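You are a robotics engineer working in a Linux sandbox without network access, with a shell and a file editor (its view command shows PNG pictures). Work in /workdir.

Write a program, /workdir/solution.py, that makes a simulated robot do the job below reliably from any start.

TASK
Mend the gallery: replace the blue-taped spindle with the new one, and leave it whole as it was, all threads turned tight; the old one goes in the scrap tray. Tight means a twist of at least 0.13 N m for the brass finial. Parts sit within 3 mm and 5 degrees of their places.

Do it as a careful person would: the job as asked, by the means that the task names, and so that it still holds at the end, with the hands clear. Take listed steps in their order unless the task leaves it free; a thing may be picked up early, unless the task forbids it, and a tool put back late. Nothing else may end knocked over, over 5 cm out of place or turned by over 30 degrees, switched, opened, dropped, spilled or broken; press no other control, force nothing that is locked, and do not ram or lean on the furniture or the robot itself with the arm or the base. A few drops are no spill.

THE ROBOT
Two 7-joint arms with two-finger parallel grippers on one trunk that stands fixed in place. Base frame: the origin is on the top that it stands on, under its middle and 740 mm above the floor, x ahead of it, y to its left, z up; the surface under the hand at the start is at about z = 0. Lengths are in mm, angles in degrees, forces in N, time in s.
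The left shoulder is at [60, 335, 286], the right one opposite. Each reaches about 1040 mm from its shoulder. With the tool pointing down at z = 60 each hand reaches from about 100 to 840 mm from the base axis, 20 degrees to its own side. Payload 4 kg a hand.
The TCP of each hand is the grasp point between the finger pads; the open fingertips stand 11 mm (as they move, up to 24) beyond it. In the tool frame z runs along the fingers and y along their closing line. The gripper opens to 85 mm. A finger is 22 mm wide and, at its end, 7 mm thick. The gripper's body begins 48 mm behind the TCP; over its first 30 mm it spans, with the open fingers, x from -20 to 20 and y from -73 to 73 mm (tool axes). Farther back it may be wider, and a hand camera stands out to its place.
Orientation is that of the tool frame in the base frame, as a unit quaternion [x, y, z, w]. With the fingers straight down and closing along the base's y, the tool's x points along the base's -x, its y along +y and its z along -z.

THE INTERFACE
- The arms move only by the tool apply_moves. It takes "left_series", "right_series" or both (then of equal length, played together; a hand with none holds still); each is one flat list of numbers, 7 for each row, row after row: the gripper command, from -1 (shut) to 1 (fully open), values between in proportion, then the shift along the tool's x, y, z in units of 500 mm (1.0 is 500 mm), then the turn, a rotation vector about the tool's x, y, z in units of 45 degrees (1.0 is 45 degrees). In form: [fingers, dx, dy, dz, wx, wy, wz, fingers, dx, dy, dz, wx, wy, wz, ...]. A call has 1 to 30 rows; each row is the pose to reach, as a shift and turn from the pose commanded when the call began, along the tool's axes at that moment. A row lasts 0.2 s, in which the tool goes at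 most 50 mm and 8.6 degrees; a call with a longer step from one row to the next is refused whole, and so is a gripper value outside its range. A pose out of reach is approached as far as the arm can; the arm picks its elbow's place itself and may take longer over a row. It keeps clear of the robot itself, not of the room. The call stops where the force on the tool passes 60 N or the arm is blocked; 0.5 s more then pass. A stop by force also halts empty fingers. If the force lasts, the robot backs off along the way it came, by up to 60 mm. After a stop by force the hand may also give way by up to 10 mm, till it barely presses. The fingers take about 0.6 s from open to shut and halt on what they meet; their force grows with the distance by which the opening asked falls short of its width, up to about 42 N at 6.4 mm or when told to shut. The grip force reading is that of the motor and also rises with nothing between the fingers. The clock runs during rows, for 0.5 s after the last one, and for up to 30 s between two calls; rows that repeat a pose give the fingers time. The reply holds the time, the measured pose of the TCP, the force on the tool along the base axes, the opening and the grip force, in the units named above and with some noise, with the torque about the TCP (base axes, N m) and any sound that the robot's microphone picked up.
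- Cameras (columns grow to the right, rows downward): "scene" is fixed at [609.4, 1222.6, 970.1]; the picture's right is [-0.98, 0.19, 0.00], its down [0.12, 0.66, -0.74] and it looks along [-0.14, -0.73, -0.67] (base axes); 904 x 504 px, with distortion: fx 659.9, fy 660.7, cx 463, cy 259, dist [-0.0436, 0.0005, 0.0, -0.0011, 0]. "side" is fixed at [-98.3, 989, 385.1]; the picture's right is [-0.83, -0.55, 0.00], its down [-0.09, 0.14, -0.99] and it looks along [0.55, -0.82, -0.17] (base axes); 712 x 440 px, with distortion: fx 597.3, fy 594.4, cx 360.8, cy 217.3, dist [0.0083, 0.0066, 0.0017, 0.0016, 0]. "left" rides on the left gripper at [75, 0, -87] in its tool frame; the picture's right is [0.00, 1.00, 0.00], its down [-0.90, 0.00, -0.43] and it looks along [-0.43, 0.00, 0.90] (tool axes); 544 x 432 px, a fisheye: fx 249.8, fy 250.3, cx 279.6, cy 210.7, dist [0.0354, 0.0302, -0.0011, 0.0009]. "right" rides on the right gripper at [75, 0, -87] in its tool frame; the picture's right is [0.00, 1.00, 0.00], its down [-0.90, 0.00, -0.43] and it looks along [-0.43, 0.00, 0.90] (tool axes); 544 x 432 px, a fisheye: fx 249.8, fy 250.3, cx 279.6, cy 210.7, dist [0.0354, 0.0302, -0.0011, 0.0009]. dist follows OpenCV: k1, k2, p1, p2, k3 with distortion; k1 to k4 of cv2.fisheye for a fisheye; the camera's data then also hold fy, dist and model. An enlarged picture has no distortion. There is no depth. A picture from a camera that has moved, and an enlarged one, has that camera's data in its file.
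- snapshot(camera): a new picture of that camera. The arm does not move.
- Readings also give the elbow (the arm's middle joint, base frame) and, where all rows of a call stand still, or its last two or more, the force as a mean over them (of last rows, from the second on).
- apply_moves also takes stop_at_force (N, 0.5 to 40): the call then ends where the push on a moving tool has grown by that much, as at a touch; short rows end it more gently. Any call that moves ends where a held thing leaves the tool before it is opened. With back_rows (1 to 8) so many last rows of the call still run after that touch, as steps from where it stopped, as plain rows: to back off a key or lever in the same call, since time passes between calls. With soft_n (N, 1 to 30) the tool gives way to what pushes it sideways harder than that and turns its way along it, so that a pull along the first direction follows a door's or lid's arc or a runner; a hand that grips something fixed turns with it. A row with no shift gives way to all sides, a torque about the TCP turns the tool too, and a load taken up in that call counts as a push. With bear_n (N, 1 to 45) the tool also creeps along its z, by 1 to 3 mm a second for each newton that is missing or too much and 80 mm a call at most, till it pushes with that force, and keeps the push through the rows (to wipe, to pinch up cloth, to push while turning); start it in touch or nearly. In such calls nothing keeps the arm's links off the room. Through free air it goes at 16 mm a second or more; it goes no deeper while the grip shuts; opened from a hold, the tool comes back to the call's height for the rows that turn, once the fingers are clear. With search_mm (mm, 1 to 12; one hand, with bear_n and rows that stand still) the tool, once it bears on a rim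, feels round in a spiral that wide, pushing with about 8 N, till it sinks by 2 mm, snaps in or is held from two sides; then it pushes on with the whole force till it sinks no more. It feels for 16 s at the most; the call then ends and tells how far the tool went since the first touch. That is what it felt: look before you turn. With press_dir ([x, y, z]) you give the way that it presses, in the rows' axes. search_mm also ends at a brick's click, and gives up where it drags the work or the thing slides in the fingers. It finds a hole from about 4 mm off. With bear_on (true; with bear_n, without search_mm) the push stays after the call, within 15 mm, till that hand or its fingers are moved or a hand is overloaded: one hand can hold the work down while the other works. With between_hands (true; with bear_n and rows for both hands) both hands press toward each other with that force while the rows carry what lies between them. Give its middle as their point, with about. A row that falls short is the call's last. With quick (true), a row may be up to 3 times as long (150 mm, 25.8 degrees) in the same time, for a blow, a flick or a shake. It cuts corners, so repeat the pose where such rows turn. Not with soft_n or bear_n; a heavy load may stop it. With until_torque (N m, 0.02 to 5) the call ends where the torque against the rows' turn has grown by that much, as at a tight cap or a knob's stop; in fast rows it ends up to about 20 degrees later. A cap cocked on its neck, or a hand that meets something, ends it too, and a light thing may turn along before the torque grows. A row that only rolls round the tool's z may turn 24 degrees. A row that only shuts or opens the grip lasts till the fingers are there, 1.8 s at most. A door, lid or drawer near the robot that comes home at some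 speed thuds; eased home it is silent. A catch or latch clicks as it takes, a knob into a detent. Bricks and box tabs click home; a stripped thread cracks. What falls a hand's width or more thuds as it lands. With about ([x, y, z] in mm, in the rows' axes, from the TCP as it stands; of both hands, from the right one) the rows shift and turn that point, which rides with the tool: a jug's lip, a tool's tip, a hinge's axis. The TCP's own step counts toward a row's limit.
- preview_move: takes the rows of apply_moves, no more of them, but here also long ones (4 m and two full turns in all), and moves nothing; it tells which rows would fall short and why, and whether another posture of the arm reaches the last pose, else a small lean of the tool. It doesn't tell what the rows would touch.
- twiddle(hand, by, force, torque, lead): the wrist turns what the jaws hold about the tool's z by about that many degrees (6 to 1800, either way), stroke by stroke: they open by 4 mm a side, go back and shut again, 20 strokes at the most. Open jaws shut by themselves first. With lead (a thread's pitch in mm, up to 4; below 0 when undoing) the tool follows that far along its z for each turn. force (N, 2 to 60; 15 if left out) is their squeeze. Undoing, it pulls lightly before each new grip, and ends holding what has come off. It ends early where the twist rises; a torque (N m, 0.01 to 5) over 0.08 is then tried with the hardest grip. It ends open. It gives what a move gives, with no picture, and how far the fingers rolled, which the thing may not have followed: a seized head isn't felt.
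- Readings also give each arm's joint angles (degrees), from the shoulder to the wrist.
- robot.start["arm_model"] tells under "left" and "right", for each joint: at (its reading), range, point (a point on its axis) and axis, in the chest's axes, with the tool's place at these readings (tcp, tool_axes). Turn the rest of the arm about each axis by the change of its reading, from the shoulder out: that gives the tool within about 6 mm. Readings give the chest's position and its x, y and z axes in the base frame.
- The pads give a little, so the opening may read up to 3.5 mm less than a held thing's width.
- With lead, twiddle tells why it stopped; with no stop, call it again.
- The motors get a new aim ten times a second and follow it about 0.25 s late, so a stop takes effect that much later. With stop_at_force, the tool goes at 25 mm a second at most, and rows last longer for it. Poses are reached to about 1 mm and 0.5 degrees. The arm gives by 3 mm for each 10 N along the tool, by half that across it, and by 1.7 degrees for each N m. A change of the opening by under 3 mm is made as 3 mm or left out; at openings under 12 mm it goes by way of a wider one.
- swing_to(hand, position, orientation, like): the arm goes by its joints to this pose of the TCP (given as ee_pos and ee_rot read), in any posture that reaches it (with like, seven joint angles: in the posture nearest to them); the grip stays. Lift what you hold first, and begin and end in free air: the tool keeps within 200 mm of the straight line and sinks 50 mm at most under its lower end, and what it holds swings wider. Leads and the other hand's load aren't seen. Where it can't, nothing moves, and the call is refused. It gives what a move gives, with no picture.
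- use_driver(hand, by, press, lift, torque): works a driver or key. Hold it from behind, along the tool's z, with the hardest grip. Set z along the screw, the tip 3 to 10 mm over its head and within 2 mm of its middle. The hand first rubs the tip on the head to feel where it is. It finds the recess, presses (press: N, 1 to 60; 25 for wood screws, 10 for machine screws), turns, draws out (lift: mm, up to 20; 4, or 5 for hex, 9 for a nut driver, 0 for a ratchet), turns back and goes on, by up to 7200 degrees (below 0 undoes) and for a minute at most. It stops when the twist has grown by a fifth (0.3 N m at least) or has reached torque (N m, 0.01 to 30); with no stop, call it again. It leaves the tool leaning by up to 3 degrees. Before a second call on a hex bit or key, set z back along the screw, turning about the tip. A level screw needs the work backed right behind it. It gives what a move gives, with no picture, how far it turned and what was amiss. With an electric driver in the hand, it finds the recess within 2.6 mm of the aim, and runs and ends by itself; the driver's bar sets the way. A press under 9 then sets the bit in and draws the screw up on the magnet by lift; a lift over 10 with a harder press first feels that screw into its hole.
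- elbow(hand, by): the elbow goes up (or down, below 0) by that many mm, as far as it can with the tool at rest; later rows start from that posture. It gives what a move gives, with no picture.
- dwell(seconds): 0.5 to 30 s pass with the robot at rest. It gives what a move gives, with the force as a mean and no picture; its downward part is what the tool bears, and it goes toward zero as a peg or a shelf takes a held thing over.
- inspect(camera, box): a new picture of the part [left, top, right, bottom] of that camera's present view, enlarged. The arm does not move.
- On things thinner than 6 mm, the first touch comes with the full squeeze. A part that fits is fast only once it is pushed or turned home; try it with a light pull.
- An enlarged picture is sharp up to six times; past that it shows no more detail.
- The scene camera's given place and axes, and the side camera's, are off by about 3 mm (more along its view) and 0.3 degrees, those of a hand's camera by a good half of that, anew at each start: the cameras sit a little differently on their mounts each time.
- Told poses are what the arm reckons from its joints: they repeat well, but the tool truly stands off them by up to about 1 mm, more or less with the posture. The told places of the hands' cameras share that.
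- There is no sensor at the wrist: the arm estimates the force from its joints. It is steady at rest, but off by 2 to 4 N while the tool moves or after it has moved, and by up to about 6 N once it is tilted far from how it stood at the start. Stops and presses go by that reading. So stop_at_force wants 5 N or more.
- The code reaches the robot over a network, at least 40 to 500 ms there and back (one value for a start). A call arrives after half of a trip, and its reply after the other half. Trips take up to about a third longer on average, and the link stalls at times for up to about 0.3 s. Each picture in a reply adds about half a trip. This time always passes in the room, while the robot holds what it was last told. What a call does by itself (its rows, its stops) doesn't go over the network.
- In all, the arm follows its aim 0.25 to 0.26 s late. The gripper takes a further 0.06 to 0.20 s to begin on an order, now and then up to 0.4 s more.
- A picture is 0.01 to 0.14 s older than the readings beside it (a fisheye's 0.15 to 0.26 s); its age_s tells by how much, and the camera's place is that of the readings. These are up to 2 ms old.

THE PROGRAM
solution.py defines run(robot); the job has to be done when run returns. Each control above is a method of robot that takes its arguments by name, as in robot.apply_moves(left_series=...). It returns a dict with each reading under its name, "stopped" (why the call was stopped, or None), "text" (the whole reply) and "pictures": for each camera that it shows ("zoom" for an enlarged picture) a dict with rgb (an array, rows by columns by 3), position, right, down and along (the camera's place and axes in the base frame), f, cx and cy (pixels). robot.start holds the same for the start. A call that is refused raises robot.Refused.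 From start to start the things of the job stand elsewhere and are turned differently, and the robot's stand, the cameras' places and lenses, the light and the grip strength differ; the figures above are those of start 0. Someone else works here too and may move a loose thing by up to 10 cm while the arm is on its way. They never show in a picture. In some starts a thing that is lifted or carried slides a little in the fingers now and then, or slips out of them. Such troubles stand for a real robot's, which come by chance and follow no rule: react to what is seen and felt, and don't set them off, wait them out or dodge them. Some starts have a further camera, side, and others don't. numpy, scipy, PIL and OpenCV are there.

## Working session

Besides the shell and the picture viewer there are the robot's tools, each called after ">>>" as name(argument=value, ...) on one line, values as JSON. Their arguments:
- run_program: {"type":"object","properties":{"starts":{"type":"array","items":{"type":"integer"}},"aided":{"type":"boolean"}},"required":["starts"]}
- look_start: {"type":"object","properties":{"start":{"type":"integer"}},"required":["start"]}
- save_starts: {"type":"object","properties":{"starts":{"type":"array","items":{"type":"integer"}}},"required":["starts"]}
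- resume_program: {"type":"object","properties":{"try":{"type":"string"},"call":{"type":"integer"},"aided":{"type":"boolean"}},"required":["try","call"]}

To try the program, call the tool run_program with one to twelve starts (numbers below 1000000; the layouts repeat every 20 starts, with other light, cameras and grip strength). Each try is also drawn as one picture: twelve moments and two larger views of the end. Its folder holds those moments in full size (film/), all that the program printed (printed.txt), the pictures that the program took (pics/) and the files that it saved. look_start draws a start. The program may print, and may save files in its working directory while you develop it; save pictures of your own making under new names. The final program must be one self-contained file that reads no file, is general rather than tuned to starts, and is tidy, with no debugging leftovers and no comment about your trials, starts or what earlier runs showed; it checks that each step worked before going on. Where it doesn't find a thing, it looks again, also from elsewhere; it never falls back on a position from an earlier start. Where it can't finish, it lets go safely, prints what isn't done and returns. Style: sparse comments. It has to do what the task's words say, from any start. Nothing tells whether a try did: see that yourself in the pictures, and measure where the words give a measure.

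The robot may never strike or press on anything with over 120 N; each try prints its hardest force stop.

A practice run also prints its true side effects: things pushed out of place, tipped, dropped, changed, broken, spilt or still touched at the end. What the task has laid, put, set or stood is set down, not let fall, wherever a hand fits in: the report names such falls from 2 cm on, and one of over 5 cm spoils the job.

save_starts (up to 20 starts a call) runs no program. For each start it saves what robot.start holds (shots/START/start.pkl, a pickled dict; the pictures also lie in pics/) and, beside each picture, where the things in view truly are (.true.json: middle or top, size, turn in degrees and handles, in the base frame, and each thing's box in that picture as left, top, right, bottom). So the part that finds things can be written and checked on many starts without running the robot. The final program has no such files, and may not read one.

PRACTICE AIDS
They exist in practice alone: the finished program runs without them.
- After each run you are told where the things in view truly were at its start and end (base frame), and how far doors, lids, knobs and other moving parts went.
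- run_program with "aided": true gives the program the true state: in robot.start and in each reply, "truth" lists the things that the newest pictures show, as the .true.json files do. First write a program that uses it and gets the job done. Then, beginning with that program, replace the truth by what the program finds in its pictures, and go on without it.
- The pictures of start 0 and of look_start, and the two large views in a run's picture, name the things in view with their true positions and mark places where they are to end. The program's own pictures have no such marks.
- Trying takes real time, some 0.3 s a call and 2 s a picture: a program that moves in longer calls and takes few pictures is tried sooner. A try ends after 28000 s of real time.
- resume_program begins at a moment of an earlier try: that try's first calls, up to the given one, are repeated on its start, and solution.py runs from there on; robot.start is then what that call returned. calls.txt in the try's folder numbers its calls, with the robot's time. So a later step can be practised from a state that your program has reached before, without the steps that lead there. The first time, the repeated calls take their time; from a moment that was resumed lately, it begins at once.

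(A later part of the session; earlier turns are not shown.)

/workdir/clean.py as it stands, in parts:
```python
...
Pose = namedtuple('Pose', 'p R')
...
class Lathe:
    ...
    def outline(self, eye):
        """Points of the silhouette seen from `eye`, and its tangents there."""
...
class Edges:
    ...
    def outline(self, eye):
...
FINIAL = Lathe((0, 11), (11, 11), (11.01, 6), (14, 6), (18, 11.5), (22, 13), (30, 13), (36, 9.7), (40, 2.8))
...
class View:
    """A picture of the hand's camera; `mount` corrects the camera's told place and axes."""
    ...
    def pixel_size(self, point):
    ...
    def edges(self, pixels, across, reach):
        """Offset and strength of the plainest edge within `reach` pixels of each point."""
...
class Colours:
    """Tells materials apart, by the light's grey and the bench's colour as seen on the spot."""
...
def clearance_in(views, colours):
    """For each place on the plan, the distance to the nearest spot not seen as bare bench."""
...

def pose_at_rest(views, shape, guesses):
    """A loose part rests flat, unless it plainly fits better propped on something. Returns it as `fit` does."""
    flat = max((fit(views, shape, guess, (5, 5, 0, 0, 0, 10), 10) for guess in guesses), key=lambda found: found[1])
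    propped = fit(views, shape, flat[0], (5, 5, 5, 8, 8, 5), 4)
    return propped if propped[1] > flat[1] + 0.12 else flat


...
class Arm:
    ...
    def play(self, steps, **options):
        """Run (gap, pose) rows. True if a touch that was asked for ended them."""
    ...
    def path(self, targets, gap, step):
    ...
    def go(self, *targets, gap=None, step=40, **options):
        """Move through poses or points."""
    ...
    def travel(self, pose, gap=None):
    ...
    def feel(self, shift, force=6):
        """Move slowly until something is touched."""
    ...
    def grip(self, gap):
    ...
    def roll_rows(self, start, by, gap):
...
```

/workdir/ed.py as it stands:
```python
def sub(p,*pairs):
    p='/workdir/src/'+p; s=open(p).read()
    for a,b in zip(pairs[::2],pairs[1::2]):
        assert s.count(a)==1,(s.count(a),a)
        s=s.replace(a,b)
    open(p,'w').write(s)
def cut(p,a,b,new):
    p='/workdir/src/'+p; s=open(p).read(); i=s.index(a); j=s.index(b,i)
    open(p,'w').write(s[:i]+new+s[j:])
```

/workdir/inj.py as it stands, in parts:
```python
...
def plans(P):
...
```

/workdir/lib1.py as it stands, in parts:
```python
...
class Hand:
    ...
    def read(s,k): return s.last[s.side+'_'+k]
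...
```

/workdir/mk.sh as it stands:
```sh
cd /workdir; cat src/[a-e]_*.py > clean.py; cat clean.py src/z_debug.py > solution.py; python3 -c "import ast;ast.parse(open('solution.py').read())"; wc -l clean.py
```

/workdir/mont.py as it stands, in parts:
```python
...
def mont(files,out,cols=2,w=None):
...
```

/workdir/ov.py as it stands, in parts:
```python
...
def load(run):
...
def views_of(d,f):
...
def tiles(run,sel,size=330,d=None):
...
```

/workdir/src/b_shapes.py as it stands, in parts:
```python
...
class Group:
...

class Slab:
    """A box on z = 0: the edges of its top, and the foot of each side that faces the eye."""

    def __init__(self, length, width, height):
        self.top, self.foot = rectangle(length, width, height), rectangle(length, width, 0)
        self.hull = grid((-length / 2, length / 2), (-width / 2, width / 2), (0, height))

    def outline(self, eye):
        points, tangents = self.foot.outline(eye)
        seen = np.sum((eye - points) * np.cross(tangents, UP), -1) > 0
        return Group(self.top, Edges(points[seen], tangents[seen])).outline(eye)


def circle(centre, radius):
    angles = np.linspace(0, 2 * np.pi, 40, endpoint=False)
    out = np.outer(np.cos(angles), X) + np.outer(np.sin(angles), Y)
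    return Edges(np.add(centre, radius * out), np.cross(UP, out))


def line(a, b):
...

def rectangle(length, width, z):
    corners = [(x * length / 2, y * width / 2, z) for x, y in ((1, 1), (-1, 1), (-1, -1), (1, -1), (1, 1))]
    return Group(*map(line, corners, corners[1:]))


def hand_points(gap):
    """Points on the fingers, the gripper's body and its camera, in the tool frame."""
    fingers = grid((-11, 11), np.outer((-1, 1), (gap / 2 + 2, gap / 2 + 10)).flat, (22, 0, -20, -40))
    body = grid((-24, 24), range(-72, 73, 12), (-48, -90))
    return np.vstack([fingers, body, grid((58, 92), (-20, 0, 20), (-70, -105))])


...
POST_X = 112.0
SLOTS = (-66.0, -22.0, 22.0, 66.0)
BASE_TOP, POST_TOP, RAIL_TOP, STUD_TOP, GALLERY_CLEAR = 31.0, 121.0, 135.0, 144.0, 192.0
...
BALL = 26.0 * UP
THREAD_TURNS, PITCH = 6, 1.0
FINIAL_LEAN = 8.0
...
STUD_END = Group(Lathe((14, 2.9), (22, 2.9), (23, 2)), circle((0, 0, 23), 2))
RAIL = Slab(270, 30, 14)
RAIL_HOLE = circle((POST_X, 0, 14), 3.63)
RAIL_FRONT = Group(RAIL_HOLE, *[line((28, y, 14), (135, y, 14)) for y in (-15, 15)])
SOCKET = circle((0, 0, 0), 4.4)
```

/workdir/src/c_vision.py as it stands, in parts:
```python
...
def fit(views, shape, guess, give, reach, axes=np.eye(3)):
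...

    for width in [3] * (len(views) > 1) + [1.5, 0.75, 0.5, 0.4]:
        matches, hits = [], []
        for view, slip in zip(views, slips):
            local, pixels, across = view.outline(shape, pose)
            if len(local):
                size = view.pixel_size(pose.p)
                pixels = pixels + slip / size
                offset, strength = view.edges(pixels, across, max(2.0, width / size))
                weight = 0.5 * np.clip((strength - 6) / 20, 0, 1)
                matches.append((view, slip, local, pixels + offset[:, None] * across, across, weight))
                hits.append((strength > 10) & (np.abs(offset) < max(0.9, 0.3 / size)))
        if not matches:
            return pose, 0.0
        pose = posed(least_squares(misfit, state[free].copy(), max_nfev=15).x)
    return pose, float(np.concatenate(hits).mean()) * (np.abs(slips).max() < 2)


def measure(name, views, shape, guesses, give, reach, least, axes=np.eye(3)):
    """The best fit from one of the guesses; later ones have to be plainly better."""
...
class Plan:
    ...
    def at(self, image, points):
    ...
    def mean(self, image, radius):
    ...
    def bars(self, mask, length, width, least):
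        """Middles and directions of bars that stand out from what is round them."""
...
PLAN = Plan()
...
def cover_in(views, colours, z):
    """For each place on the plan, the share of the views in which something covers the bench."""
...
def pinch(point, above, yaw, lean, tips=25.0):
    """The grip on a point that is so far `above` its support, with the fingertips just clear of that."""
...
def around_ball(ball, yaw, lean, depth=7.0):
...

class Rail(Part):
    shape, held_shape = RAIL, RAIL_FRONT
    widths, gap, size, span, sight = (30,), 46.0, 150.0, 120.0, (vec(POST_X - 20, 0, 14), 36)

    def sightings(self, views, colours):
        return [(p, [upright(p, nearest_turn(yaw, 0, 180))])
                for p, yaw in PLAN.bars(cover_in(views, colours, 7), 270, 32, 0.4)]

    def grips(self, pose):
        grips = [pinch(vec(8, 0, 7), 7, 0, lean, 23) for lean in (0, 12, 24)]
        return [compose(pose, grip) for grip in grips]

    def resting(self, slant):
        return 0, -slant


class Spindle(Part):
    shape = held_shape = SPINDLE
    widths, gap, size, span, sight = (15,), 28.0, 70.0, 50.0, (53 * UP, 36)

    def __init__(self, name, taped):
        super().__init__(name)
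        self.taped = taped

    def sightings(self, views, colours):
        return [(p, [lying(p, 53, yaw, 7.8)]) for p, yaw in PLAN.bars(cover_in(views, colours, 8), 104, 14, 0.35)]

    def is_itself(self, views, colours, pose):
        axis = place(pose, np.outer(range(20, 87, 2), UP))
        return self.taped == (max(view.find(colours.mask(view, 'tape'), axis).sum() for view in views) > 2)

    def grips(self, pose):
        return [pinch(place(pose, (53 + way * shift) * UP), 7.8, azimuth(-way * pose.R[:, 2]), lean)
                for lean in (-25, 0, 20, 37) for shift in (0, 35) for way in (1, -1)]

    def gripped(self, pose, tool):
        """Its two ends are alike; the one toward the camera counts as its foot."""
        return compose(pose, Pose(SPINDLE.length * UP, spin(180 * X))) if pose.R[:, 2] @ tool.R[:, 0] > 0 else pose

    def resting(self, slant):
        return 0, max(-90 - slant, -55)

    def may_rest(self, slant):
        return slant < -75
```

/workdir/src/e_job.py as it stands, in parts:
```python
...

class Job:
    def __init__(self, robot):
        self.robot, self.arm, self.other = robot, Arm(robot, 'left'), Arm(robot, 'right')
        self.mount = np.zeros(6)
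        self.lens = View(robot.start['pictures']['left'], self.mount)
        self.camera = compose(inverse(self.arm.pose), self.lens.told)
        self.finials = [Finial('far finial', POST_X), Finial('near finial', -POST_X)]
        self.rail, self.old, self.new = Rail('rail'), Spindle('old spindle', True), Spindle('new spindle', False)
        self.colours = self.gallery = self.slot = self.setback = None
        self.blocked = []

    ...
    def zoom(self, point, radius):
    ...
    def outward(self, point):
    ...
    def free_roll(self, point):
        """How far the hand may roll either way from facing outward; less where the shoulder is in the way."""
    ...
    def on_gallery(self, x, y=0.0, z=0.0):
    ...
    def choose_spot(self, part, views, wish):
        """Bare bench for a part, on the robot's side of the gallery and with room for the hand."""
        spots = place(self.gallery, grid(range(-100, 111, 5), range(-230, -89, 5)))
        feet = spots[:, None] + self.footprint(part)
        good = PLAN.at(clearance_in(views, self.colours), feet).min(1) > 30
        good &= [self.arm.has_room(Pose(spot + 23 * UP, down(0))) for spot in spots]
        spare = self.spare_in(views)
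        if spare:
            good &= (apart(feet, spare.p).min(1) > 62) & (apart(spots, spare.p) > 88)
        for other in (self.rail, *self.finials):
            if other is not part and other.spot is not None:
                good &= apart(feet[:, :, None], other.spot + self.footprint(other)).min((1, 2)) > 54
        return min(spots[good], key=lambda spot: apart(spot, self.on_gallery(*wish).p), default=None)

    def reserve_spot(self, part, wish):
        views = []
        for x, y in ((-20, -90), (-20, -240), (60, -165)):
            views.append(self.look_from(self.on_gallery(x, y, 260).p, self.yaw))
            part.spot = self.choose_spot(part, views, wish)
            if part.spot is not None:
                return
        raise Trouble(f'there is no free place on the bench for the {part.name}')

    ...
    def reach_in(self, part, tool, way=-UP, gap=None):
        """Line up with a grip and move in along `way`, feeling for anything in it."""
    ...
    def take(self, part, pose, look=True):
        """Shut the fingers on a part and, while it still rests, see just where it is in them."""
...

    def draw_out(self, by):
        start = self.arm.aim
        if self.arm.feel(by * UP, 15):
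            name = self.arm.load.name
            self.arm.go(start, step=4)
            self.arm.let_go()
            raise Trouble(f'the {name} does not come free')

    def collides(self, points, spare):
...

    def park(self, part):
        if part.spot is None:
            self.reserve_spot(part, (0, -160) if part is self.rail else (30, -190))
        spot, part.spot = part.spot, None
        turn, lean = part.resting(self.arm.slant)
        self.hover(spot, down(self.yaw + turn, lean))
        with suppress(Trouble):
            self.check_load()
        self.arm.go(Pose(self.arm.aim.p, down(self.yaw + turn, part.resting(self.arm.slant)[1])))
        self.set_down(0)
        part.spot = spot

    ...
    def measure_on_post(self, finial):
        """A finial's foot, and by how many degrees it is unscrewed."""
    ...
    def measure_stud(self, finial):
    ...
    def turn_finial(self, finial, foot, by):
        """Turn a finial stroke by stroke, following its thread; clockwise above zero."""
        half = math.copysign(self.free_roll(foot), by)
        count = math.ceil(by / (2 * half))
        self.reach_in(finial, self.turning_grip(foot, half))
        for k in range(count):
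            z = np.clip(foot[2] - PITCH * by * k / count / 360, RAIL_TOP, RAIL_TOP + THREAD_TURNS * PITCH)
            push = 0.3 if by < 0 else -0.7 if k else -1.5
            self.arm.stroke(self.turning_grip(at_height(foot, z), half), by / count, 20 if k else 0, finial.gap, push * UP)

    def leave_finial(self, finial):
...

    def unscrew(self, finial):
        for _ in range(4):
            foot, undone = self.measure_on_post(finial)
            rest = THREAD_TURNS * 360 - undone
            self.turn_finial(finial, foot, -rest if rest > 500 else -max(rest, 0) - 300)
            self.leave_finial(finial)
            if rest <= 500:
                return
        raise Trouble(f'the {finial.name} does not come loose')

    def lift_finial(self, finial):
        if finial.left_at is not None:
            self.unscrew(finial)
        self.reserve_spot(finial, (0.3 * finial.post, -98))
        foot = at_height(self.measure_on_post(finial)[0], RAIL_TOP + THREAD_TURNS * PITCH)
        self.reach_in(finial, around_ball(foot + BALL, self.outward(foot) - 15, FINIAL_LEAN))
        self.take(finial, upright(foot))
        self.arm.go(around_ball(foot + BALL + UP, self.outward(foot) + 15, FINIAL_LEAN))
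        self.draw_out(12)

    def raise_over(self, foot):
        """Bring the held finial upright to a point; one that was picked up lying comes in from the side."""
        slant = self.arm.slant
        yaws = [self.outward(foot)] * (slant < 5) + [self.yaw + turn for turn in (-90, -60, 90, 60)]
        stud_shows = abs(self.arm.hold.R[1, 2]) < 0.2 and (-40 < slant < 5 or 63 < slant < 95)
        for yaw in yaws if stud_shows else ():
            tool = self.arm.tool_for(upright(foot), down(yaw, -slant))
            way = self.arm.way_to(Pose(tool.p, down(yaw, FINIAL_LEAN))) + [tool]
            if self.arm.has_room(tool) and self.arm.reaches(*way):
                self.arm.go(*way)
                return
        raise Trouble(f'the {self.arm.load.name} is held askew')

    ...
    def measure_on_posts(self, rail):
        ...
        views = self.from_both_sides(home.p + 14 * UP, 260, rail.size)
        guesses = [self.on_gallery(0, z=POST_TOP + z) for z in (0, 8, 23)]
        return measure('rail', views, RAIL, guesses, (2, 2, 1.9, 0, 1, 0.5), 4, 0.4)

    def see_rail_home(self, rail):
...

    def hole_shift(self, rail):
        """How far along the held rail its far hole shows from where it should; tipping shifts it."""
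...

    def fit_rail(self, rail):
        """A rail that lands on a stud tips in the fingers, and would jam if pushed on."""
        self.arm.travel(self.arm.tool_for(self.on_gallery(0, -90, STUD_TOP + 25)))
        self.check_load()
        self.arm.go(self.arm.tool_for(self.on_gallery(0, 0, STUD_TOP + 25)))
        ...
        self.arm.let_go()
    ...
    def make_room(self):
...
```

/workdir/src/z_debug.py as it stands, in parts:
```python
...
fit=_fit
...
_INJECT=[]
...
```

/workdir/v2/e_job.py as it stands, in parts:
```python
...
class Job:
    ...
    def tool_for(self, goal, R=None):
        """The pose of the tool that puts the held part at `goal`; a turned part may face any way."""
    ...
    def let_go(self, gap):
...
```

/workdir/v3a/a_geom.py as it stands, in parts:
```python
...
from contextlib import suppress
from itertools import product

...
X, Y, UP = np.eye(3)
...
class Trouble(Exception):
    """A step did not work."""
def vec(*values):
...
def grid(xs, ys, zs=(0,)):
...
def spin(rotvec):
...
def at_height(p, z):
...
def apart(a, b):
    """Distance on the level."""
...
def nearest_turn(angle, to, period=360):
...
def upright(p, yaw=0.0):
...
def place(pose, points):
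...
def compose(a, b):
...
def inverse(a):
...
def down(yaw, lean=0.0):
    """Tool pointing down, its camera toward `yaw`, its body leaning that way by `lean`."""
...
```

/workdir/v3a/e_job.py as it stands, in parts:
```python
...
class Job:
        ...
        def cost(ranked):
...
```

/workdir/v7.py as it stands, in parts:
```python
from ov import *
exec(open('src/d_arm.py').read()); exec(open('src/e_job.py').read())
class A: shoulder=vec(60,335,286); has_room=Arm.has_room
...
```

>>> resume_program(try="025_start2", call=33, aided=true)

```text
start 2: the program ran to its end; ended at 175 s after 51 calls; force stops 0; side effects: gallery finial is still touched; picture: runs/029_start2/film.png
truly, at the start (base frame, mm): spindle middle [366.0, 440.0, 76.0], turned -180.0 degrees; spindle middle [322.0, 440.0, 76.0], turned -180.0 degrees; spindle middle [399.0, 353.0, 67.0], turned 148.0 degrees; spindle middle [234.0, 440.0, 76.0], turned -180.0 degrees; top rail middle [300.0, 440.0, 128.0], turned 180.0 degrees; brass finial middle [412.0, 440.0, 155.0], turned -180.0 degrees; brass finial middle [188.0, 440.0, 155.0], turned -180.0 degrees; blue-taped spindle middle [278.0, 440.0, 76.0], turned -180.0 degrees; scrap tray top [619.0, 380.0, 4.0], turned -176.0 degrees; parquetry leaflet middle [589.0, 60.0, 133.0], turned -90.0 degrees; broad diamond middle [420.0, 80.0, 10.0], turned -99.0 degrees; broad diamond middle [325.0, 128.0, 10.0], turned -86.0 degrees; broad diamond middle [230.0, 80.0, 10.0], turned -82.0 degrees; ten-sided frame middle [285.0, -100.0, 12.0], turned -90.0 degrees; broad diamond middle [420.0, 175.0, 10.0], turned -83.0 degrees; gallery base middle [300.0, 440.0, 77.0], turned -180.0 degrees
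truly, at the end (base frame, mm): spindle middle [366.0, 440.0, 76.0], turned 180.0 degrees; spindle middle [322.0, 440.0, 76.0], turned 180.0 degrees; spindle middle [399.0, 353.0, 67.0], turned 148.0 degrees; spindle middle [234.0, 441.0, 76.0], turned -180.0 degrees; top rail middle [300.0, 440.0, 128.0], turned 180.0 degrees; brass finial middle [411.0, 440.0, 161.0], turned -7.0 degrees; brass finial middle [188.0, 441.0, 155.0], turned 180.0 degrees; blue-taped spindle middle [278.0, 440.0, 76.0], turned -180.0 degrees; scrap tray top [619.0, 380.0, 4.0], turned -176.0 degrees; gallery base middle [300.0, 440.0, 77.0], turned 180.0 degrees; spindle block middle [399.0, 353.0, 11.0], turned 148.0 degrees; scrap tray middle [619.0, 380.0, 18.0], turned -176.0 degrees; broad diamond middle [420.0, 175.0, 10.0], turned -83.0 degrees; broad diamond middle [230.0, 175.0, 10.0], turned -96.0 degrees; broad diamond middle [325.0, 128.0, 10.0], turned -86.0 degrees; slim diamond middle [325.0, -328.0, 10.0], turned -86.0 degrees
start [ 0.  -1.5  0. ] Fz -3.3 [([413.0, 439.0, 160.0], -91.0)] [[301.0, 439.0, 128.0]]
1980 [-1.1  0.  -1.7] Fz -4.9 [([412.0, 440.0, 163.0], -1.0)] [[300.0, 440.0, 129.0]]
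2010 [-1.1  0.3 -1.1] Fz -6.1 [([411.0, 440.0, 163.0], 29.0)] [[300.0, 440.0, 130.0]]
2040 [-1.3 -0.4 -1.1] Fz -6.9 [([411.0, 440.0, 163.0], 58.0)] [[300.0, 440.0, 130.0]]
2070 [-0.6 -0.3 -1.5] Fz -5.8 [([412.0, 440.0, 163.0], 89.0)] [[300.0, 440.0, 130.0]]
2100 [-0.9 -0.3 -1.5] Fz -5.4 [([412.0, 440.0, 164.0], 119.0)] [[300.0, 440.0, 130.0]]
2130 [-0.7 -0.5 -1.4] Fz -6.0 [([413.0, 440.0, 164.0], 149.0)] [[301.0, 440.0, 130.0]]
2160 [-0.9  0.1 -1.3] Fz -4.7 [([412.0, 441.0, 164.0], 178.0)] [[300.0, 441.0, 130.0]]
2190 [ 0.2  0.1 -0.2] Fz -1.3 [([412.0, 441.0, 165.0], -152.0)] [[301.0, 441.0, 128.0]]
('pushed', 0.1, 0) [-0.1  0.2  0.3] Fz -2.4 [([413.0, 441.0, 166.0], -152.0)] [[301.0, 441.0, 128.0]]
('pushed', 45, 0) [-0.3  0.1  0.2] Fz -1.8 [([412.0, 441.0, 165.0], -106.0)] [[301.0, 441.0, 128.0]]
('pushed', 100, 0) [ 0.  -0.1  0.1] Fz -2.7 [([412.0, 440.0, 165.0], -7.0)] [[300.0, 440.0, 128.0]]
```

```bash
cd /workdir && sh mk.sh && cat dev.py | head -40 && python3 - <<'E'
from ov import *
d=load('025_start8'); print('mount',d['mount'].round(2))
for r in ('025_start2','025_start30','025_start31','025_start33','025_start35','024_start8'):
    e=load(r); print(r,e['mount'].round(2),[round(f['share'],2) for f in e['fits'] if 'pose_at_rest' in f['who'] and f['shape']=='FINIAL' and abs(f['guess'][1][2,2]-1)<1e-6 and f['give'][2]==0][:6])
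f=d['fits'][93]; V=views_of(d,f)
for v in V:
    p,s=fit([v],FINIAL,Pose(*f['guess']),f['give'],f['reach']); print(p.p.round(2),s, v.pixel_size(p.p))
    l,px,ac=v.outline(FINIAL,p); o,st=v.edges(px,ac,max(2,0.4/v.pixel_size(p.p))); print(np.percentile(st,[10,25,50,75]).round(1),np.percentile(o*v.pixel_size(p.p),[10,25,50,75,90]).round(2))
print(fit(V,FINIAL,Pose(*f['guess']),(5,5,5,0,0,0),10))
E
```

```text
1389 clean.py
import sys,glob,json,pickle
for f in ('a_geom','b_shapes','c_vision'): exec(open(f'/workdir/src/{f}.py').read())
from mont import mont
def overlay(view,items,crop=None,scale=None,size=360):
    im=view.lens['rgb'][:,:,::-1].copy()
    pts=[view.outline(s,p)[1] for s,p in items]
    al=np.vstack(pts)
    if not len(al): return cv2.resize(im,(size,size))
    c=(al.min(0)+al.max(0))/2; h=crop or (al.max(0)-al.min(0)).max()*0.65+4
    k=size/(2*h); M=np.array([[k,0,size/2-k*c[0]],[0,k,size/2-k*c[1]]])
    im=cv2.warpAffine(im,M,(size,size),flags=cv2.INTER_CUBIC)
    for q in al: cv2.circle(im,tuple(np.round((q*k+M[:,2])*8).astype(int)),6,(255,255,0),-1,cv2.LINE_AA,3)
    return im
def label(im,t): cv2.putText(im,t,(3,14),0,0.45,(0,0,0),3); cv2.putText(im,t,(3,14),0,0.45,(255,255,255),1); return im
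mount [-0.95  1.01 -0.1  -0.21  0.19 -0.11]
025_start2 [ 0.31 -0.25 -1.22 -0.08  0.2  -0.04] []
025_start30 [ 0.53 -0.96 -3.53 -0.21  0.13 -0.04] [np.float64(0.7), np.float64(0.71)]
025_start31 [-2.48 -0.34 -2.37 -0.26  0.16  0.35] [np.float64(0.75), np.float64(0.78)]
025_start33 [-1.5  -0.53 -1.2  -0.26  0.24  0.05] [np.float64(0.79), np.float64(0.76)]
025_start35 [-1.19  0.81  0.71  0.07  0.33  0.12] [np.float64(0.8), np.float64(0.84)]
024_start8 [-1.2   1.47 -0.19 -0.11  0.28 -0.23] [np.float64(0.57), np.float64(0.25), np.float64(0.44), np.float64(0.49), np.float64(0.54), np.float64(0.0)]
[335.31 193.66   0.  ] 0.6263736263736264 0.21837013100195513
[ 0.  21.8 33.6 59.7] [-0.38  0.07  0.21  0.27  0.31]
[334.7  195.56   0.  ] 0.37362637362637363 0.21759586712761161
[ 0.  25.7 48.3 70.3] [-0.38  0.16  0.28  0.36  0.43]
(Pose(p=array([334.85168714, 194.66126001,  -4.46794488]), R=array([[1., 0., 0.],
       [0., 1., 0.],
       [0., 0., 1.]])), np.float64(0.0))
```

```bash
cd /workdir && python3 - <<'E'
from ed import *
sub('c_vision.py',"""                offset, strength = view.edges(pixels, across, max(2.0, width / size))
""","""                sharpness = max(0.9, 0.3 / size, 0.002 * view.lens['f'])
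                offset, strength = view.edges(pixels, across, max(2.0, width / size, 1.3 * sharpness))
""","(np.abs(offset) < max(0.9, 0.3 / size)))","(np.abs(offset) < sharpness))")
E
cat > refit.py <<'E'
from ov import *
from multiprocessing import Pool
def one(r):
    d=load(r); out=[]
    for i,f in enumerate(d['fits']):
        if f['shape'] not in globals(): continue
        p,s=fit(views_of(d,f),globals()[f['shape']],Pose(*f['guess']),f['give'],f['reach'],f['axes'])
        out.append((r,i,f['who'].split('/')[-1],f['shape'],f['share'],s,np.linalg.norm(p.p-f['pose'][0]),tuple(f['pics'])))
    return out
if __name__=='__main__':
    R=sum(Pool(4).map(one,sys.argv[1:]),[]); pickle.dump(R,open('refit.pkl','wb'))
E
nproc; time OMP_NUM_THREADS=1 python3 refit.py 025_start8 025_start2 025_start30 025_start35 024_start9 024_start12 024_start5 024_start1 && python3 - <<'E'
import pickle,numpy as np,collections
R=pickle.load(open('/workdir/refit.pkl','rb'))
G=collections.defaultdict(dict)
for r,i,w,sh,a,b,dp,pics in R:
    o=G[w,sh].get((r,pics),(0,0,0)); G[w,sh][r,pics]=(max(o[0],a),max(o[1],b),dp if a>o[0] else o[2])
for k,v in G.items():
    v=np.array(list(v.values())); v=v[np.argsort(v[:,0])]
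    print(k,len(v),' '.join('%.2f>%.2f'%(a,b) for a,b,_ in v[np.unique(np.linspace(0,len(v)-1,9).round().astype(int))]),'dp %.2f'%v[v[:,0]>0.5,2].max(initial=0))
E
```

```text
2
('gallery_in', 'FINIAL') 8 0.79>0.79 0.87>0.87 0.88>0.88 0.89>0.89 0.93>0.93 0.98>0.98 0.98>0.98 0.98>0.98 dp 0.00
('calibrate', 'FINIAL') 56 0.71>0.80 0.80>0.80 0.82>0.82 0.86>0.87 0.91>0.95 0.93>0.93 0.94>0.94 0.96>0.96 0.99>0.99 dp 0.02
('spare_in', 'SPINDLE') 70 0.09>0.09 0.22>0.22 0.28>0.28 0.40>0.40 0.47>0.47 0.72>0.72 0.84>0.84 0.94>0.94 1.00>1.00 dp 0.00
('measure_on_post', 'FINIAL') 103 0.10>0.14 0.14>0.16 0.91>0.94 0.94>0.96 0.96>0.96 0.97>0.97 0.97>0.98 0.98>0.99 0.99>1.00 dp 0.04
('take', 'FINIAL') 34 0.50>0.50 0.62>0.62 0.70>0.70 0.74>0.74 0.75>0.75 0.77>0.77 0.79>0.79 0.79>0.79 0.84>0.84 dp 0.00
('check_load', 'FINIAL') 28 0.73>0.73 0.82>0.82 0.83>0.83 0.84>0.84 0.85>0.85 0.86>0.86 0.87>0.87 0.89>0.89 0.92>0.92 dp 0.00
('measure_stud', 'STUD_END') 28 0.70>0.75 0.89>0.89 0.92>1.00 0.94>0.96 0.96>1.00 0.98>0.98 0.98>0.98 0.98>1.00 1.00>1.00 dp 0.06
('measure_on_posts', 'RAIL') 28 0.19>0.19 0.21>0.21 0.22>0.22 0.27>0.27 0.87>0.87 0.91>0.91 0.92>0.92 0.93>0.93 0.94>0.94 dp 0.00
('check_load', 'RAIL_FRONT') 23 0.86>0.86 0.95>0.95 0.96>0.96 0.97>0.97 0.99>0.99 1.00>1.00 1.00>1.00 1.00>1.00 1.00>1.00 dp 0.00
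('measure_posts', 'POST') 55 0.26>0.28 0.80>0.99 0.86>0.86 0.87>0.88 0.88>0.89 0.89>0.89 0.89>0.98 0.90>0.90 0.91>0.98 dp 0.07
('pull_old', 'SPINDLE') 8 0.53>0.67 0.62>0.74 0.62>0.72 0.69>0.75 0.69>0.76 0.71>0.76 0.72>0.74 0.72>0.77 dp 0.00
('pull_spare', 'SPINDLE') 8 0.91>0.99 0.92>0.99 0.93>0.99 0.93>0.98 0.93>0.99 0.93>0.98 0.93>0.99 0.94>0.99 dp 0.01
('take', 'SPINDLE') 11 0.54>0.66 0.55>0.66 0.66>0.72 0.69>0.71 0.70>0.73 0.71>0.75 0.72>0.72 0.72>0.72 0.80>0.80 dp 0.01
('check_load', 'SPINDLE') 9 0.65>0.71 0.68>0.75 0.69>0.72 0.71>0.77 0.72>0.77 0.75>0.78 0.75>0.81 0.77>0.77 0.88>0.88 dp 0.14
('measure_socket', 'SOCKET') 8 1.00>1.00 1.00>1.00 1.00>1.00 1.00>1.00 1.00>1.00 1.00>1.00 1.00>1.00 1.00>1.00 dp 0.00
('see_fitted', 'SPINDLE') 10 0.08>0.11 0.10>0.12 0.89>0.95 0.90>0.97 0.90>0.96 0.92>0.97 0.92>0.99 0.93>0.99 0.94>0.99 dp 0.03
('pose_at_rest', 'RAIL') 64 0.12>0.12 0.39>0.39 0.42>0.42 0.45>0.45 0.47>0.47 0.48>0.48 0.50>0.50 0.88>0.88 0.99>0.99 dp 0.00
('take', 'RAIL_FRONT') 12 0.36>0.36 0.45>0.45 0.57>0.57 0.58>0.58 0.67>0.67 0.71>0.71 0.92>0.92 0.96>0.96 0.99>0.99 dp 0.00
('hole_shift', 'RAIL_HOLE') 24 0.57>0.57 0.88>0.88 0.93>0.93 0.95>0.95 0.97>0.97 1.00>1.00 1.00>1.00 1.00>1.00 1.00>1.00 dp 0.00
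('pose_at_rest', 'FINIAL') 101 0.09>0.12 0.16>0.20 0.40>0.64 0.45>0.93 0.48>0.91 0.50>0.91 0.52>0.91 0.78>1.00 0.96>1.00 dp 0.64
('pose_at_rest', 'SPINDLE') 5 0.15>0.25 0.25>0.37 0.76>0.95 0.85>0.91 0.87>0.95 dp 0.97
real	3m49.991s
user	5m9.780s
sys	0m14.082s
```

```bash
cd /workdir && python3 - <<'E'
import pickle,numpy as np,collections
R=pickle.load(open('/workdir/refit.pkl','rb'))
print([(r[-7:],i,round(b,2)) for r,i,w,sh,a,b,dp,pics in R if w=='take' and sh=='RAIL_FRONT'])
print([(r[-7:],i,round(b,2)) for r,i,w,sh,a,b,dp,pics in R if w=='pose_at_rest' and sh=='RAIL' and r=='025_start2'][:30])
E
python3 - <<'E'
import sys; sys.path.insert(0,'/workdir')
import os; os.chdir('/workdir')
from ov import *
d=load('025_start2'); ids=[i for i,f in enumerate(d['fits']) if f['shape']=='RAIL' and 'pose_at_rest' in f['who']]
ims=tiles('025_start2',lambda i,f:i==ids[2],500,d)
d=load('024_start12'); ids=[i for i,f in enumerate(d['fits']) if f['shape']=='RAIL' and 'pose_at_rest' in f['who'] and f['share']>0.8]
ims+=tiles('024_start12',lambda i,f:i==ids[0],500,d)[:1]+tiles('024_start12',lambda i,f:i==ids[-1],500,d)[:1]
mont(ims,'pics/m.png',2,500)
E
```

```text
[('_start8', 82, np.float64(0.65)), ('_start2', 81, np.float64(0.96)), ('start30', 84, np.float64(0.57)), ('start35', 98, np.float64(0.95)), ('_start9', 83, np.float64(0.99)), ('start12', 98, np.float64(0.57)), ('start12', 106, np.float64(0.45)), ('start12', 184, np.float64(0.67)), ('start12', 206, np.float64(0.58)), ('start12', 233, np.float64(0.36)), ('_start5', 82, np.float64(0.71)), ('_start1', 89, np.float64(0.92))]
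[('_start2', 79, np.float64(0.91)), ('_start2', 80, np.float64(0.91)), ('_start2', 87, np.float64(0.41)), ('_start2', 88, np.float64(0.48)), ('_start2', 89, np.float64(0.41)), ('_start2', 90, np.float64(0.49)), ('_start2', 91, np.float64(0.35)), ('_start2', 92, np.float64(0.44)), ('_start2', 93, np.float64(0.38)), ('_start2', 94, np.float64(0.53)), ('_start2', 95, np.float64(0.36)), ('_start2', 96, np.float64(0.45)), ('_start2', 97, np.float64(0.0)), ('_start2', 98, np.float64(0.5)), ('_start2', 99, np.float64(0.31)), ('_start2', 100, np.float64(0.4)), ('_start2', 101, np.float64(0.2)), ('_start2', 102, np.float64(0.25)), ('_start2', 116, np.float64(0.43)), ('_start2', 117, np.float64(0.48)), ('_start2', 118, np.float64(0.42)), ('_start2', 119, np.float64(0.46)), ('_start2', 120, np.float64(0.37)), ('_start2', 121, np.float64(0.44)), ('_start2', 122, np.float64(0.59)), ('_start2', 123, np.float64(0.66)), ('_start2', 129, np.float64(0.4)), ('_start2', 130, np.float64(0.5)), ('_start2', 131, np.float64(0.48)), ('_start2', 132, np.float64(0.48))]
```

View /workdir/pics/m.png

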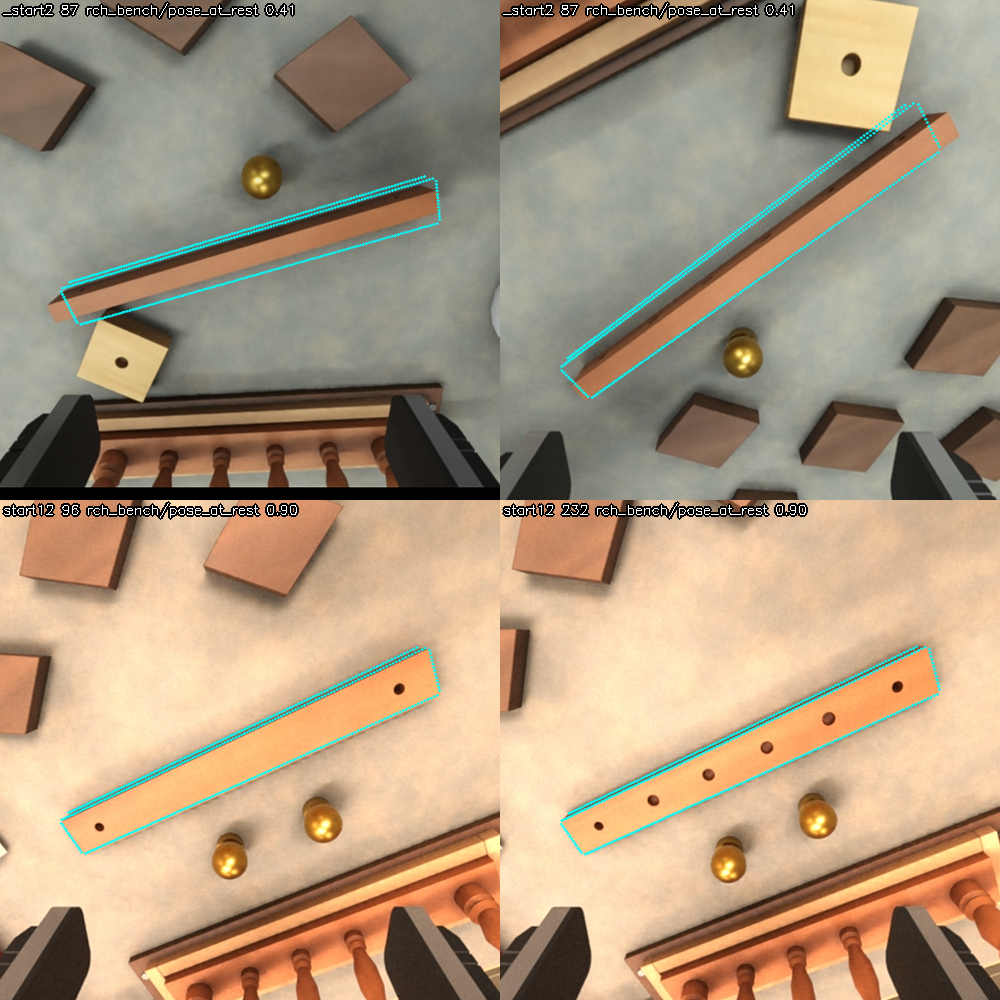

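```bash
cd /workdir && grep -h "FAILED\|INJECT" runs/024_start12/dbg.txt | cut -c1-130 | head -30; python3 - <<'E'
from ov import *
d=load('024_start12')
ids=[i for i,p in enumerate(d['pics']) if 'park/reserve_spot' in p['who']]
print([(i,d['pics'][i]['call']) for i in ids])
C=Colours.__new__(Colours); C.grey=d['grey']; C.bench=d['bench']
V=[View(d['pics'][i],d['mount']) for i in ids[:3]]
cl=clearance_in(V,C)
ims=[v.lens['rgb'][...,::-1].copy() for v in V]+[cv2.applyColorMap(np.clip(cl[20:280,60:320]*4,0,255).astype(np.uint8),cv2.COLORMAP_JET)[::-1,::-1].copy()]
mont(ims,'pics/m.png',2,450)
E
```

```text
INJECT new fit_spare (60, -60, 300)
FAILED bring new spindle | the new spindle slipped out of the fingers | t 521.4 #187
FAILED see_fitted new spindle | the new spindle is not where it should be | t 527.5 #191
FAILED bring new spindle | the new spindle is held askew | t 575.7 #212
FAILED see_fitted new spindle | the new spindle is not where it should be | t 601.2 #224
INJECT rail fit_rail (0, -110, 200)
FAILED bring rail | the rail slipped out of the fingers | t 717.6 #280
FAILED see_rail_home rail | the rail is not where it should be | t 729.7 #286
FAILED bring rail | the rail does not go onto its studs | t 789.0 #317
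FAILED park rail | there is no free place on the bench for the rail | t 800.2 #324
FAILED bring rail | the rail does not go onto its studs | t 816.2 #335
FAILED park rail | there is no free place on the bench for the rail | t 827.8 #342
FAILED bring rail | the rail does not go onto its studs | t 845.5 #354
FAILED park rail | there is no free place on the bench for the rail | t 856.4 #361
FAILED bring rail | the rail does not go onto its studs | t 870.8 #371
FAILED see_rail_home rail | the rail is not where it should be | t 905.3 #389
FAILED bring rail | the rail does not go onto its studs | t 960.8 #418
FAILED see_rail_home rail | the rail is not where it should be | t 988.0 #432
FAILED bring rail | the rail does not go onto its studs | t 1047.0 #463
FAILED see_rail_home rail | the rail is not where it should be | t 1077.6 #479
FAILED bring rail | the rail is not where it should be | t 1126.5 #502
FAILED see_rail_home rail | the rail is not where it should be | t 1139.0 #508
[(52, 214), (85, 319), (86, 321), (87, 323), (91, 337), (92, 339), (93, 341), (97, 356), (98, 358), (99, 360), (103, 373), (104, 375), (105, 377), (120, 420), (135, 465), (136, 467)]
```

View /workdir/pics/m.png

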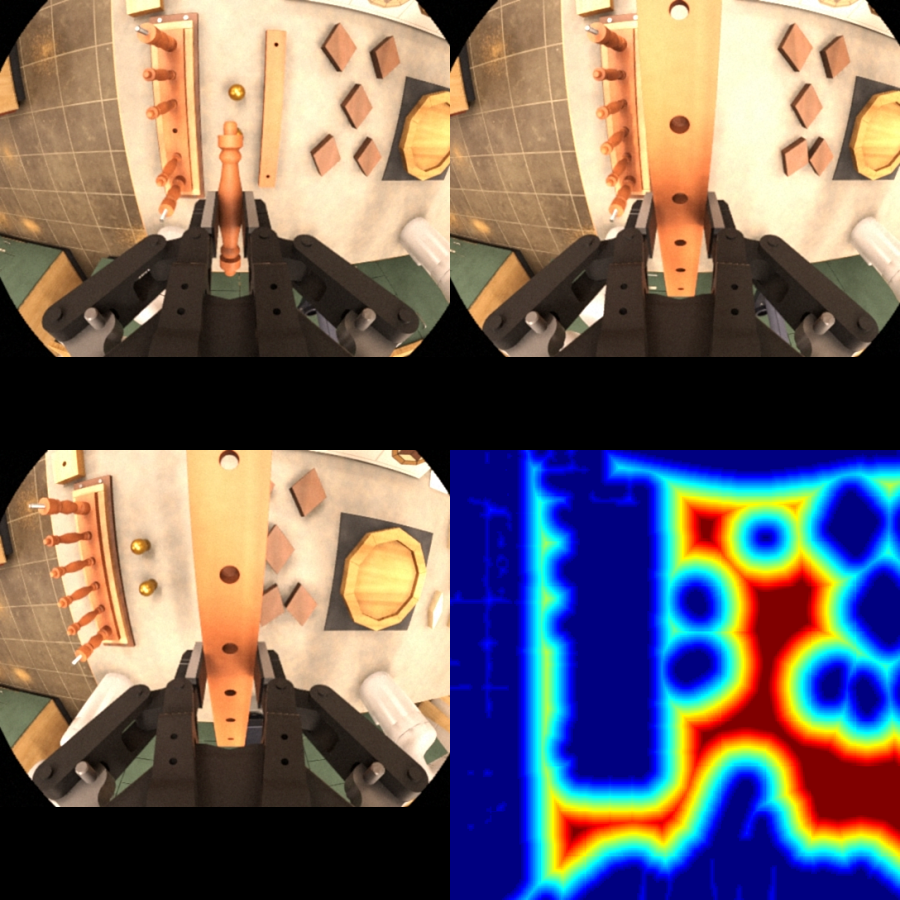

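```bash
cd /workdir && mkdir -p v3b && cp src/* v3b/ && python3 - <<'E'
from ed import *
sub('a_geom.py',"from itertools import product","from itertools import combinations, product")
cut('b_shapes.py',"class Slab:","def circle(",'''class Box:
    """A box on z = 0; an edge shows where one of its two faces does."""

    def __init__(self, length, width, height):
        self.hull = grid((-length / 2, length / 2), (-width / 2, width / 2), (0, height))
        edges = Group(*[line(a, b) for a, b in combinations(self.hull, 2) if np.sum(a != b) == 1])
        self.points, self.tangents = edges.outline(None)
        self.faces = np.sign(self.points - self.hull.mean(0)) * (self.tangents == 0)

    def outline(self, eye):
        seen = ((eye - self.points) * self.faces > 0).any(1)
        return self.points[seen], self.tangents[seen]


''')
cut('b_shapes.py',"def rectangle(","def hand_points(","")
sub('b_shapes.py',"RAIL = Slab(270, 30, 14)","RAIL = Box(270, 30, 14)",
"RAIL_FRONT = Group(RAIL_HOLE, *[line((28, y, 14), (135, y, 14)) for y in (-15, 15)])\n",
"""RAIL_FRONT = Group(RAIL, RAIL_HOLE)
RAIL_SOCKET = circle((SLOTS[-1], 0, 14), 4.4)
RAIL_ON_EDGE = Pose(vec(0, 7, 15), spin(90 * X))
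""")
cut('c_vision.py',"class Rail(Part):","class Spindle(Part):",'''class Rail(Part):
    shape, held_shape = RAIL, RAIL_FRONT
    widths, gap, size, span, sight = (30, 14), 46.0, 150.0, 120.0, (vec(POST_X - 20, 0, 14), 36)

    def sightings(self, views, colours):
        flat = [upright(p, nearest_turn(yaw, 0, 180)) for p, yaw in PLAN.bars(cover_in(views, colours, 7), 270, 32, 0.4)]
        return [(pose.p, [pose, compose(pose, RAIL_ON_EDGE)]) for pose in flat]

    def grips(self, pose):
        flat = pose if pose.R[2, 2] > 0.7 else compose(pose, inverse(RAIL_ON_EDGE))
        return [compose(flat, pinch(vec(8, 0, 7), 7, 0, lean, 23)) for lean in (0, 12, 24)]

    def resting(self, slant):
        return 0, -slant


''')
sub('e_job.py',
"""        good = PLAN.at(clearance_in(views, self.colours), feet).min(1) > 30
""","""        clearance = clearance_in(views, self.colours)
        least = PLAN.at(clearance, feet).min(1)
        good = (least > 20) & (PLAN.at(clearance, spots) > 30)
""",
"""        return min(spots[good], key=lambda spot: apart(spot, self.on_gallery(*wish).p), default=None)
""","""        cost = apart(spots, self.on_gallery(*wish).p) + 10 * np.maximum(30 - least, 0)
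        return spots[good][np.argmin(cost[good])] if good.any() else None
""",
"((-20, -90), (-20, -240), (60, -165))","((-20, -90), (-60, -240), (60, -165), (-90, -120))",
"""    def draw_out(self, by):
        start = self.arm.aim
        if self.arm.feel(by * UP, 15):
            name = self.arm.load.name
            self.arm.go(start, step=4)
            self.arm.let_go()
            raise Trouble(f'the {name} does not come free')
""","""    def draw_out(self, by, is_free=lambda: True):
        start, name = self.arm.aim, self.arm.load.name
        if self.arm.feel(by * UP, 15) or not is_free():
            self.arm.go(start, step=2)
            self.arm.let_go()
            raise Trouble(f'the {name} does not come free')
""",
"""    def park(self, part):
""","""    def park(self, part):
        if part is self.rail and not self.right_way_up():
            self.turn_over(part)
""",
"""            push = 0.3 if by < 0 else -0.7 if k else -1.5
""","""            push = -1.5 if by > 0 and not k else -0.7
""")
cut('e_job.py',"    def unscrew(","    def raise_over(",'''    def unscrew(self, finial):
        """Turn a finial up to the end of its thread, but no farther: a free one falls off easily."""
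        for _ in range(4):
            foot, undone = self.measure_on_post(finial)
            if undone > (THREAD_TURNS - 1) * 360:
                return at_height(foot, RAIL_TOP + THREAD_TURNS * PITCH)
            self.turn_finial(finial, foot, undone - THREAD_TURNS * 360)
            self.leave_finial(finial)
        raise Trouble(f'the {finial.name} does not come loose')

    def stud_shows(self, finial):
        with suppress(Trouble):
            return bool(self.measure_stud(finial).size)
        return False

    def lift_finial(self, finial):
        """The last part of a turn frees it; the stud then has to stay behind."""
        self.reserve_spot(finial, (0.3 * finial.post, -98))
        foot = self.unscrew(finial)
        roll = min(self.free_roll(foot) - 15, 80)
        grips = [around_ball(foot + BALL + (share + 1) / 2 * UP, self.outward(foot) + share * roll, FINIAL_LEAN)
                 for share in np.linspace(-1, 1, 5)]
        self.reach_in(finial, grips[0])
        self.take(finial, upright(foot))
        self.arm.go(*grips[1:])
        self.draw_out(19, lambda: self.stud_shows(finial))

''')
sub('e_job.py',"""        stud_shows = abs(self.arm.hold.R[1, 2]) < 0.2 and (-40 < slant < 5 or 63 < slant < 95)
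        for yaw in yaws if stud_shows else ():""","""        view_clear = abs(self.arm.hold.R[1, 2]) < 0.2 and (-40 < slant < 5 or 63 < slant < 95)
        for yaw in yaws if view_clear else ():""",
"""        guesses = [self.on_gallery(0, z=POST_TOP + z) for z in (0, 8, 23)]
        return measure('rail', views, RAIL, guesses, (2, 2, 1.9, 0, 1, 0.5), 4, 0.4)
""","""        guesses = [compose(home, Pose(z * UP, spin(tip * Y)))
                   for z, tip in ((0, 0), (8, 0), (23, 0), (13, 5), (13, -5))]
        return measure('rail', views, RAIL, guesses, (5, 5, 2, 0, 1, 2), 10, 0.55, home.R)
""",
"""    def hole_shift(""",'''    def sockets_show(self, pose):
        view = self.zoom(place(pose, RAIL_SOCKET.points.mean(0)), 20)
        return fit([view], RAIL_SOCKET, pose, (3, 3, 0, 0, 0, 0), 5)[1] > 0.65

    def right_way_up(self):
        return self.arm.hold.R[2, 2] < -0.7 and not self.sockets_show(self.arm.load_pose)

    def turn_over(self, rail):
        """The other hand takes the rail by its end, rolls its plain face up and hands it back."""
        arm, other = self.arm, self.other
        rolls = (180,) if arm.hold.R[2, 2] < -0.7 else (90, -180)
        arm.travel(Pose(HANDOVER, down(90) @ Rotation.align_vectors([X], [arm.hold.R[:, 0]])[0].as_matrix()))
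        middle = place(arm.load_pose, rail.shape.hull).mean(0)
        pose, end = upright(middle - 7 * UP, 90), Pose(middle - 105 * Y, down(-90, 90))
        try:
            other.go(Pose(at_height(end.p - 90 * Y, 400), end.R), end.p - 90 * Y, gap=60)
            if other.feel(90 * Y, 10):
                raise Trouble('something is in the way to the rail')
            other.grip(0)
            if other.width < 8:
                raise Trouble('the rail is not between the fingers')
            other.load, other.hold = rail, compose(inverse(other.pose), arm.load_pose)
            arm.let_go()
            for by in rolls:
                other.play(other.roll_rows(other.aim, by, 0))
                if not self.sockets_show(pose):
                    break
            self.reach_in(rail, rail.grips(pose)[0], gap=60)
            self.take(rail, pose)
        finally:
            if other.load and not arm.load:
                other.feel(-other.aim.p[2] * UP)
            other.load = None
            other.grip(60)
            other.go(other.aim.p - 90 * Y)
            self.make_room()

    def hole_shift(''',
"""        self.arm.travel(self.arm.tool_for(self.on_gallery(0, -90, STUD_TOP + 25)))
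""","""        if not self.right_way_up():
            raise Trouble('the rail is the wrong way up')
        self.arm.travel(self.arm.tool_for(self.on_gallery(0, -90, STUD_TOP + 25)))
""",
"""

class Job:""","""HANDOVER = vec(340, 100, 260)


class Job:""")
E
python3 -c "from inj import plans; plans({})"; sh mk.sh; grep -n "^#1[89][0-9] \|^#21[0-9] " runs/025_start2/dbg.txt | cut -c1-70 | sed -n 1,40p | awk 'NR%3==0'; grep -n "FAILED see_rail_home" runs/024_start12/dbg.txt | head -2
```

```text
1440 clean.py
260:#182 PIC 43 inspect see_fitted
265:#185 PIC 45 inspect measure_posts
269:#188 481.3 search_bench [301.  279.2 259.6] e [ 1.  -0.3 -0.4] yaw
272:#191 PIC 48 inspect search_bench
277:#194 PIC 50 snapshot search_bench
280:#198 502.9 pick_up/reach_in/feel [309.4 279.2  22.5] e [ 1.7 -0.6 
298:#211 521.3 back_off/grip [300.8 440.7 259.4] e [-0.   0.7 -0.6] ya
302:#214 PIC 54 inspect measure_posts
307:#217 PIC 56 snapshot search_bench
398:FAILED see_rail_home rail | the rail is not where it should be | t 729.7 #286
591:FAILED see_rail_home rail | the rail is not where it should be | t 905.3 #389
```

```bash
cd /workdir && cat > res.py <<'E'
import os,pickle,numpy as np
def build(run,first,left={},last=None,extra='',inject=[]):
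    """solution.py that resumes the job at the step whose name starts with `first`."""
    os.system('sh /workdir/mk.sh')
    d=pickle.load(open(f'/workdir/runs/{run}/dbg.pkl','rb')); L=lambda a:np.array(a).tolist()
    s=open('/workdir/solution.py').read()+f'''
_steps0=Job.steps
def _steps(self):
    self.mount=np.array({L(d['mount'])}); self.gallery=Pose(np.array({L(d['gallery'][0])}),np.array({L(d['gallery'][1])})); self.slot=-22.0
    self.colours=Colours.__new__(Colours); self.colours.grey=np.array({L(d['grey'])}); self.colours.bench=np.array({L(d['bench'])})
    for f in self.finials: f.seated=135.0
    for part in (*self.finials,self.rail,self.old,self.new):
        for k,v in {left!r}.items():
            if k in part.name: part.left_at=part.spot=vec(*v,0)
    {extra or 'pass'}
    S=list(_steps0(self)); names=[s[0] for s in S]
    a=[n.startswith({first!r}) for n in names].index(True); b=[n.startswith({last!r}) for n in names].index(True) if {last!r} else len(S)
    return S[a:b+1]
Job.steps=_steps
_run1=run
def run(robot):
    r=robot.snapshot(camera='left'); robot.start['pictures']=r['pictures']
    _INJECT.extend([dict(zip(('part','who','at','yaw','lean'),i)) for i in {inject!r}])
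    _run1(robot)
'''
    open('/workdir/solution.py','w').write(s)
E
python3 -c "
from res import build
build('025_start2','put the rail back',dict(rail=(300,280),near=(280,227)),'put the rail back')"
```

```text
1440 clean.py
```

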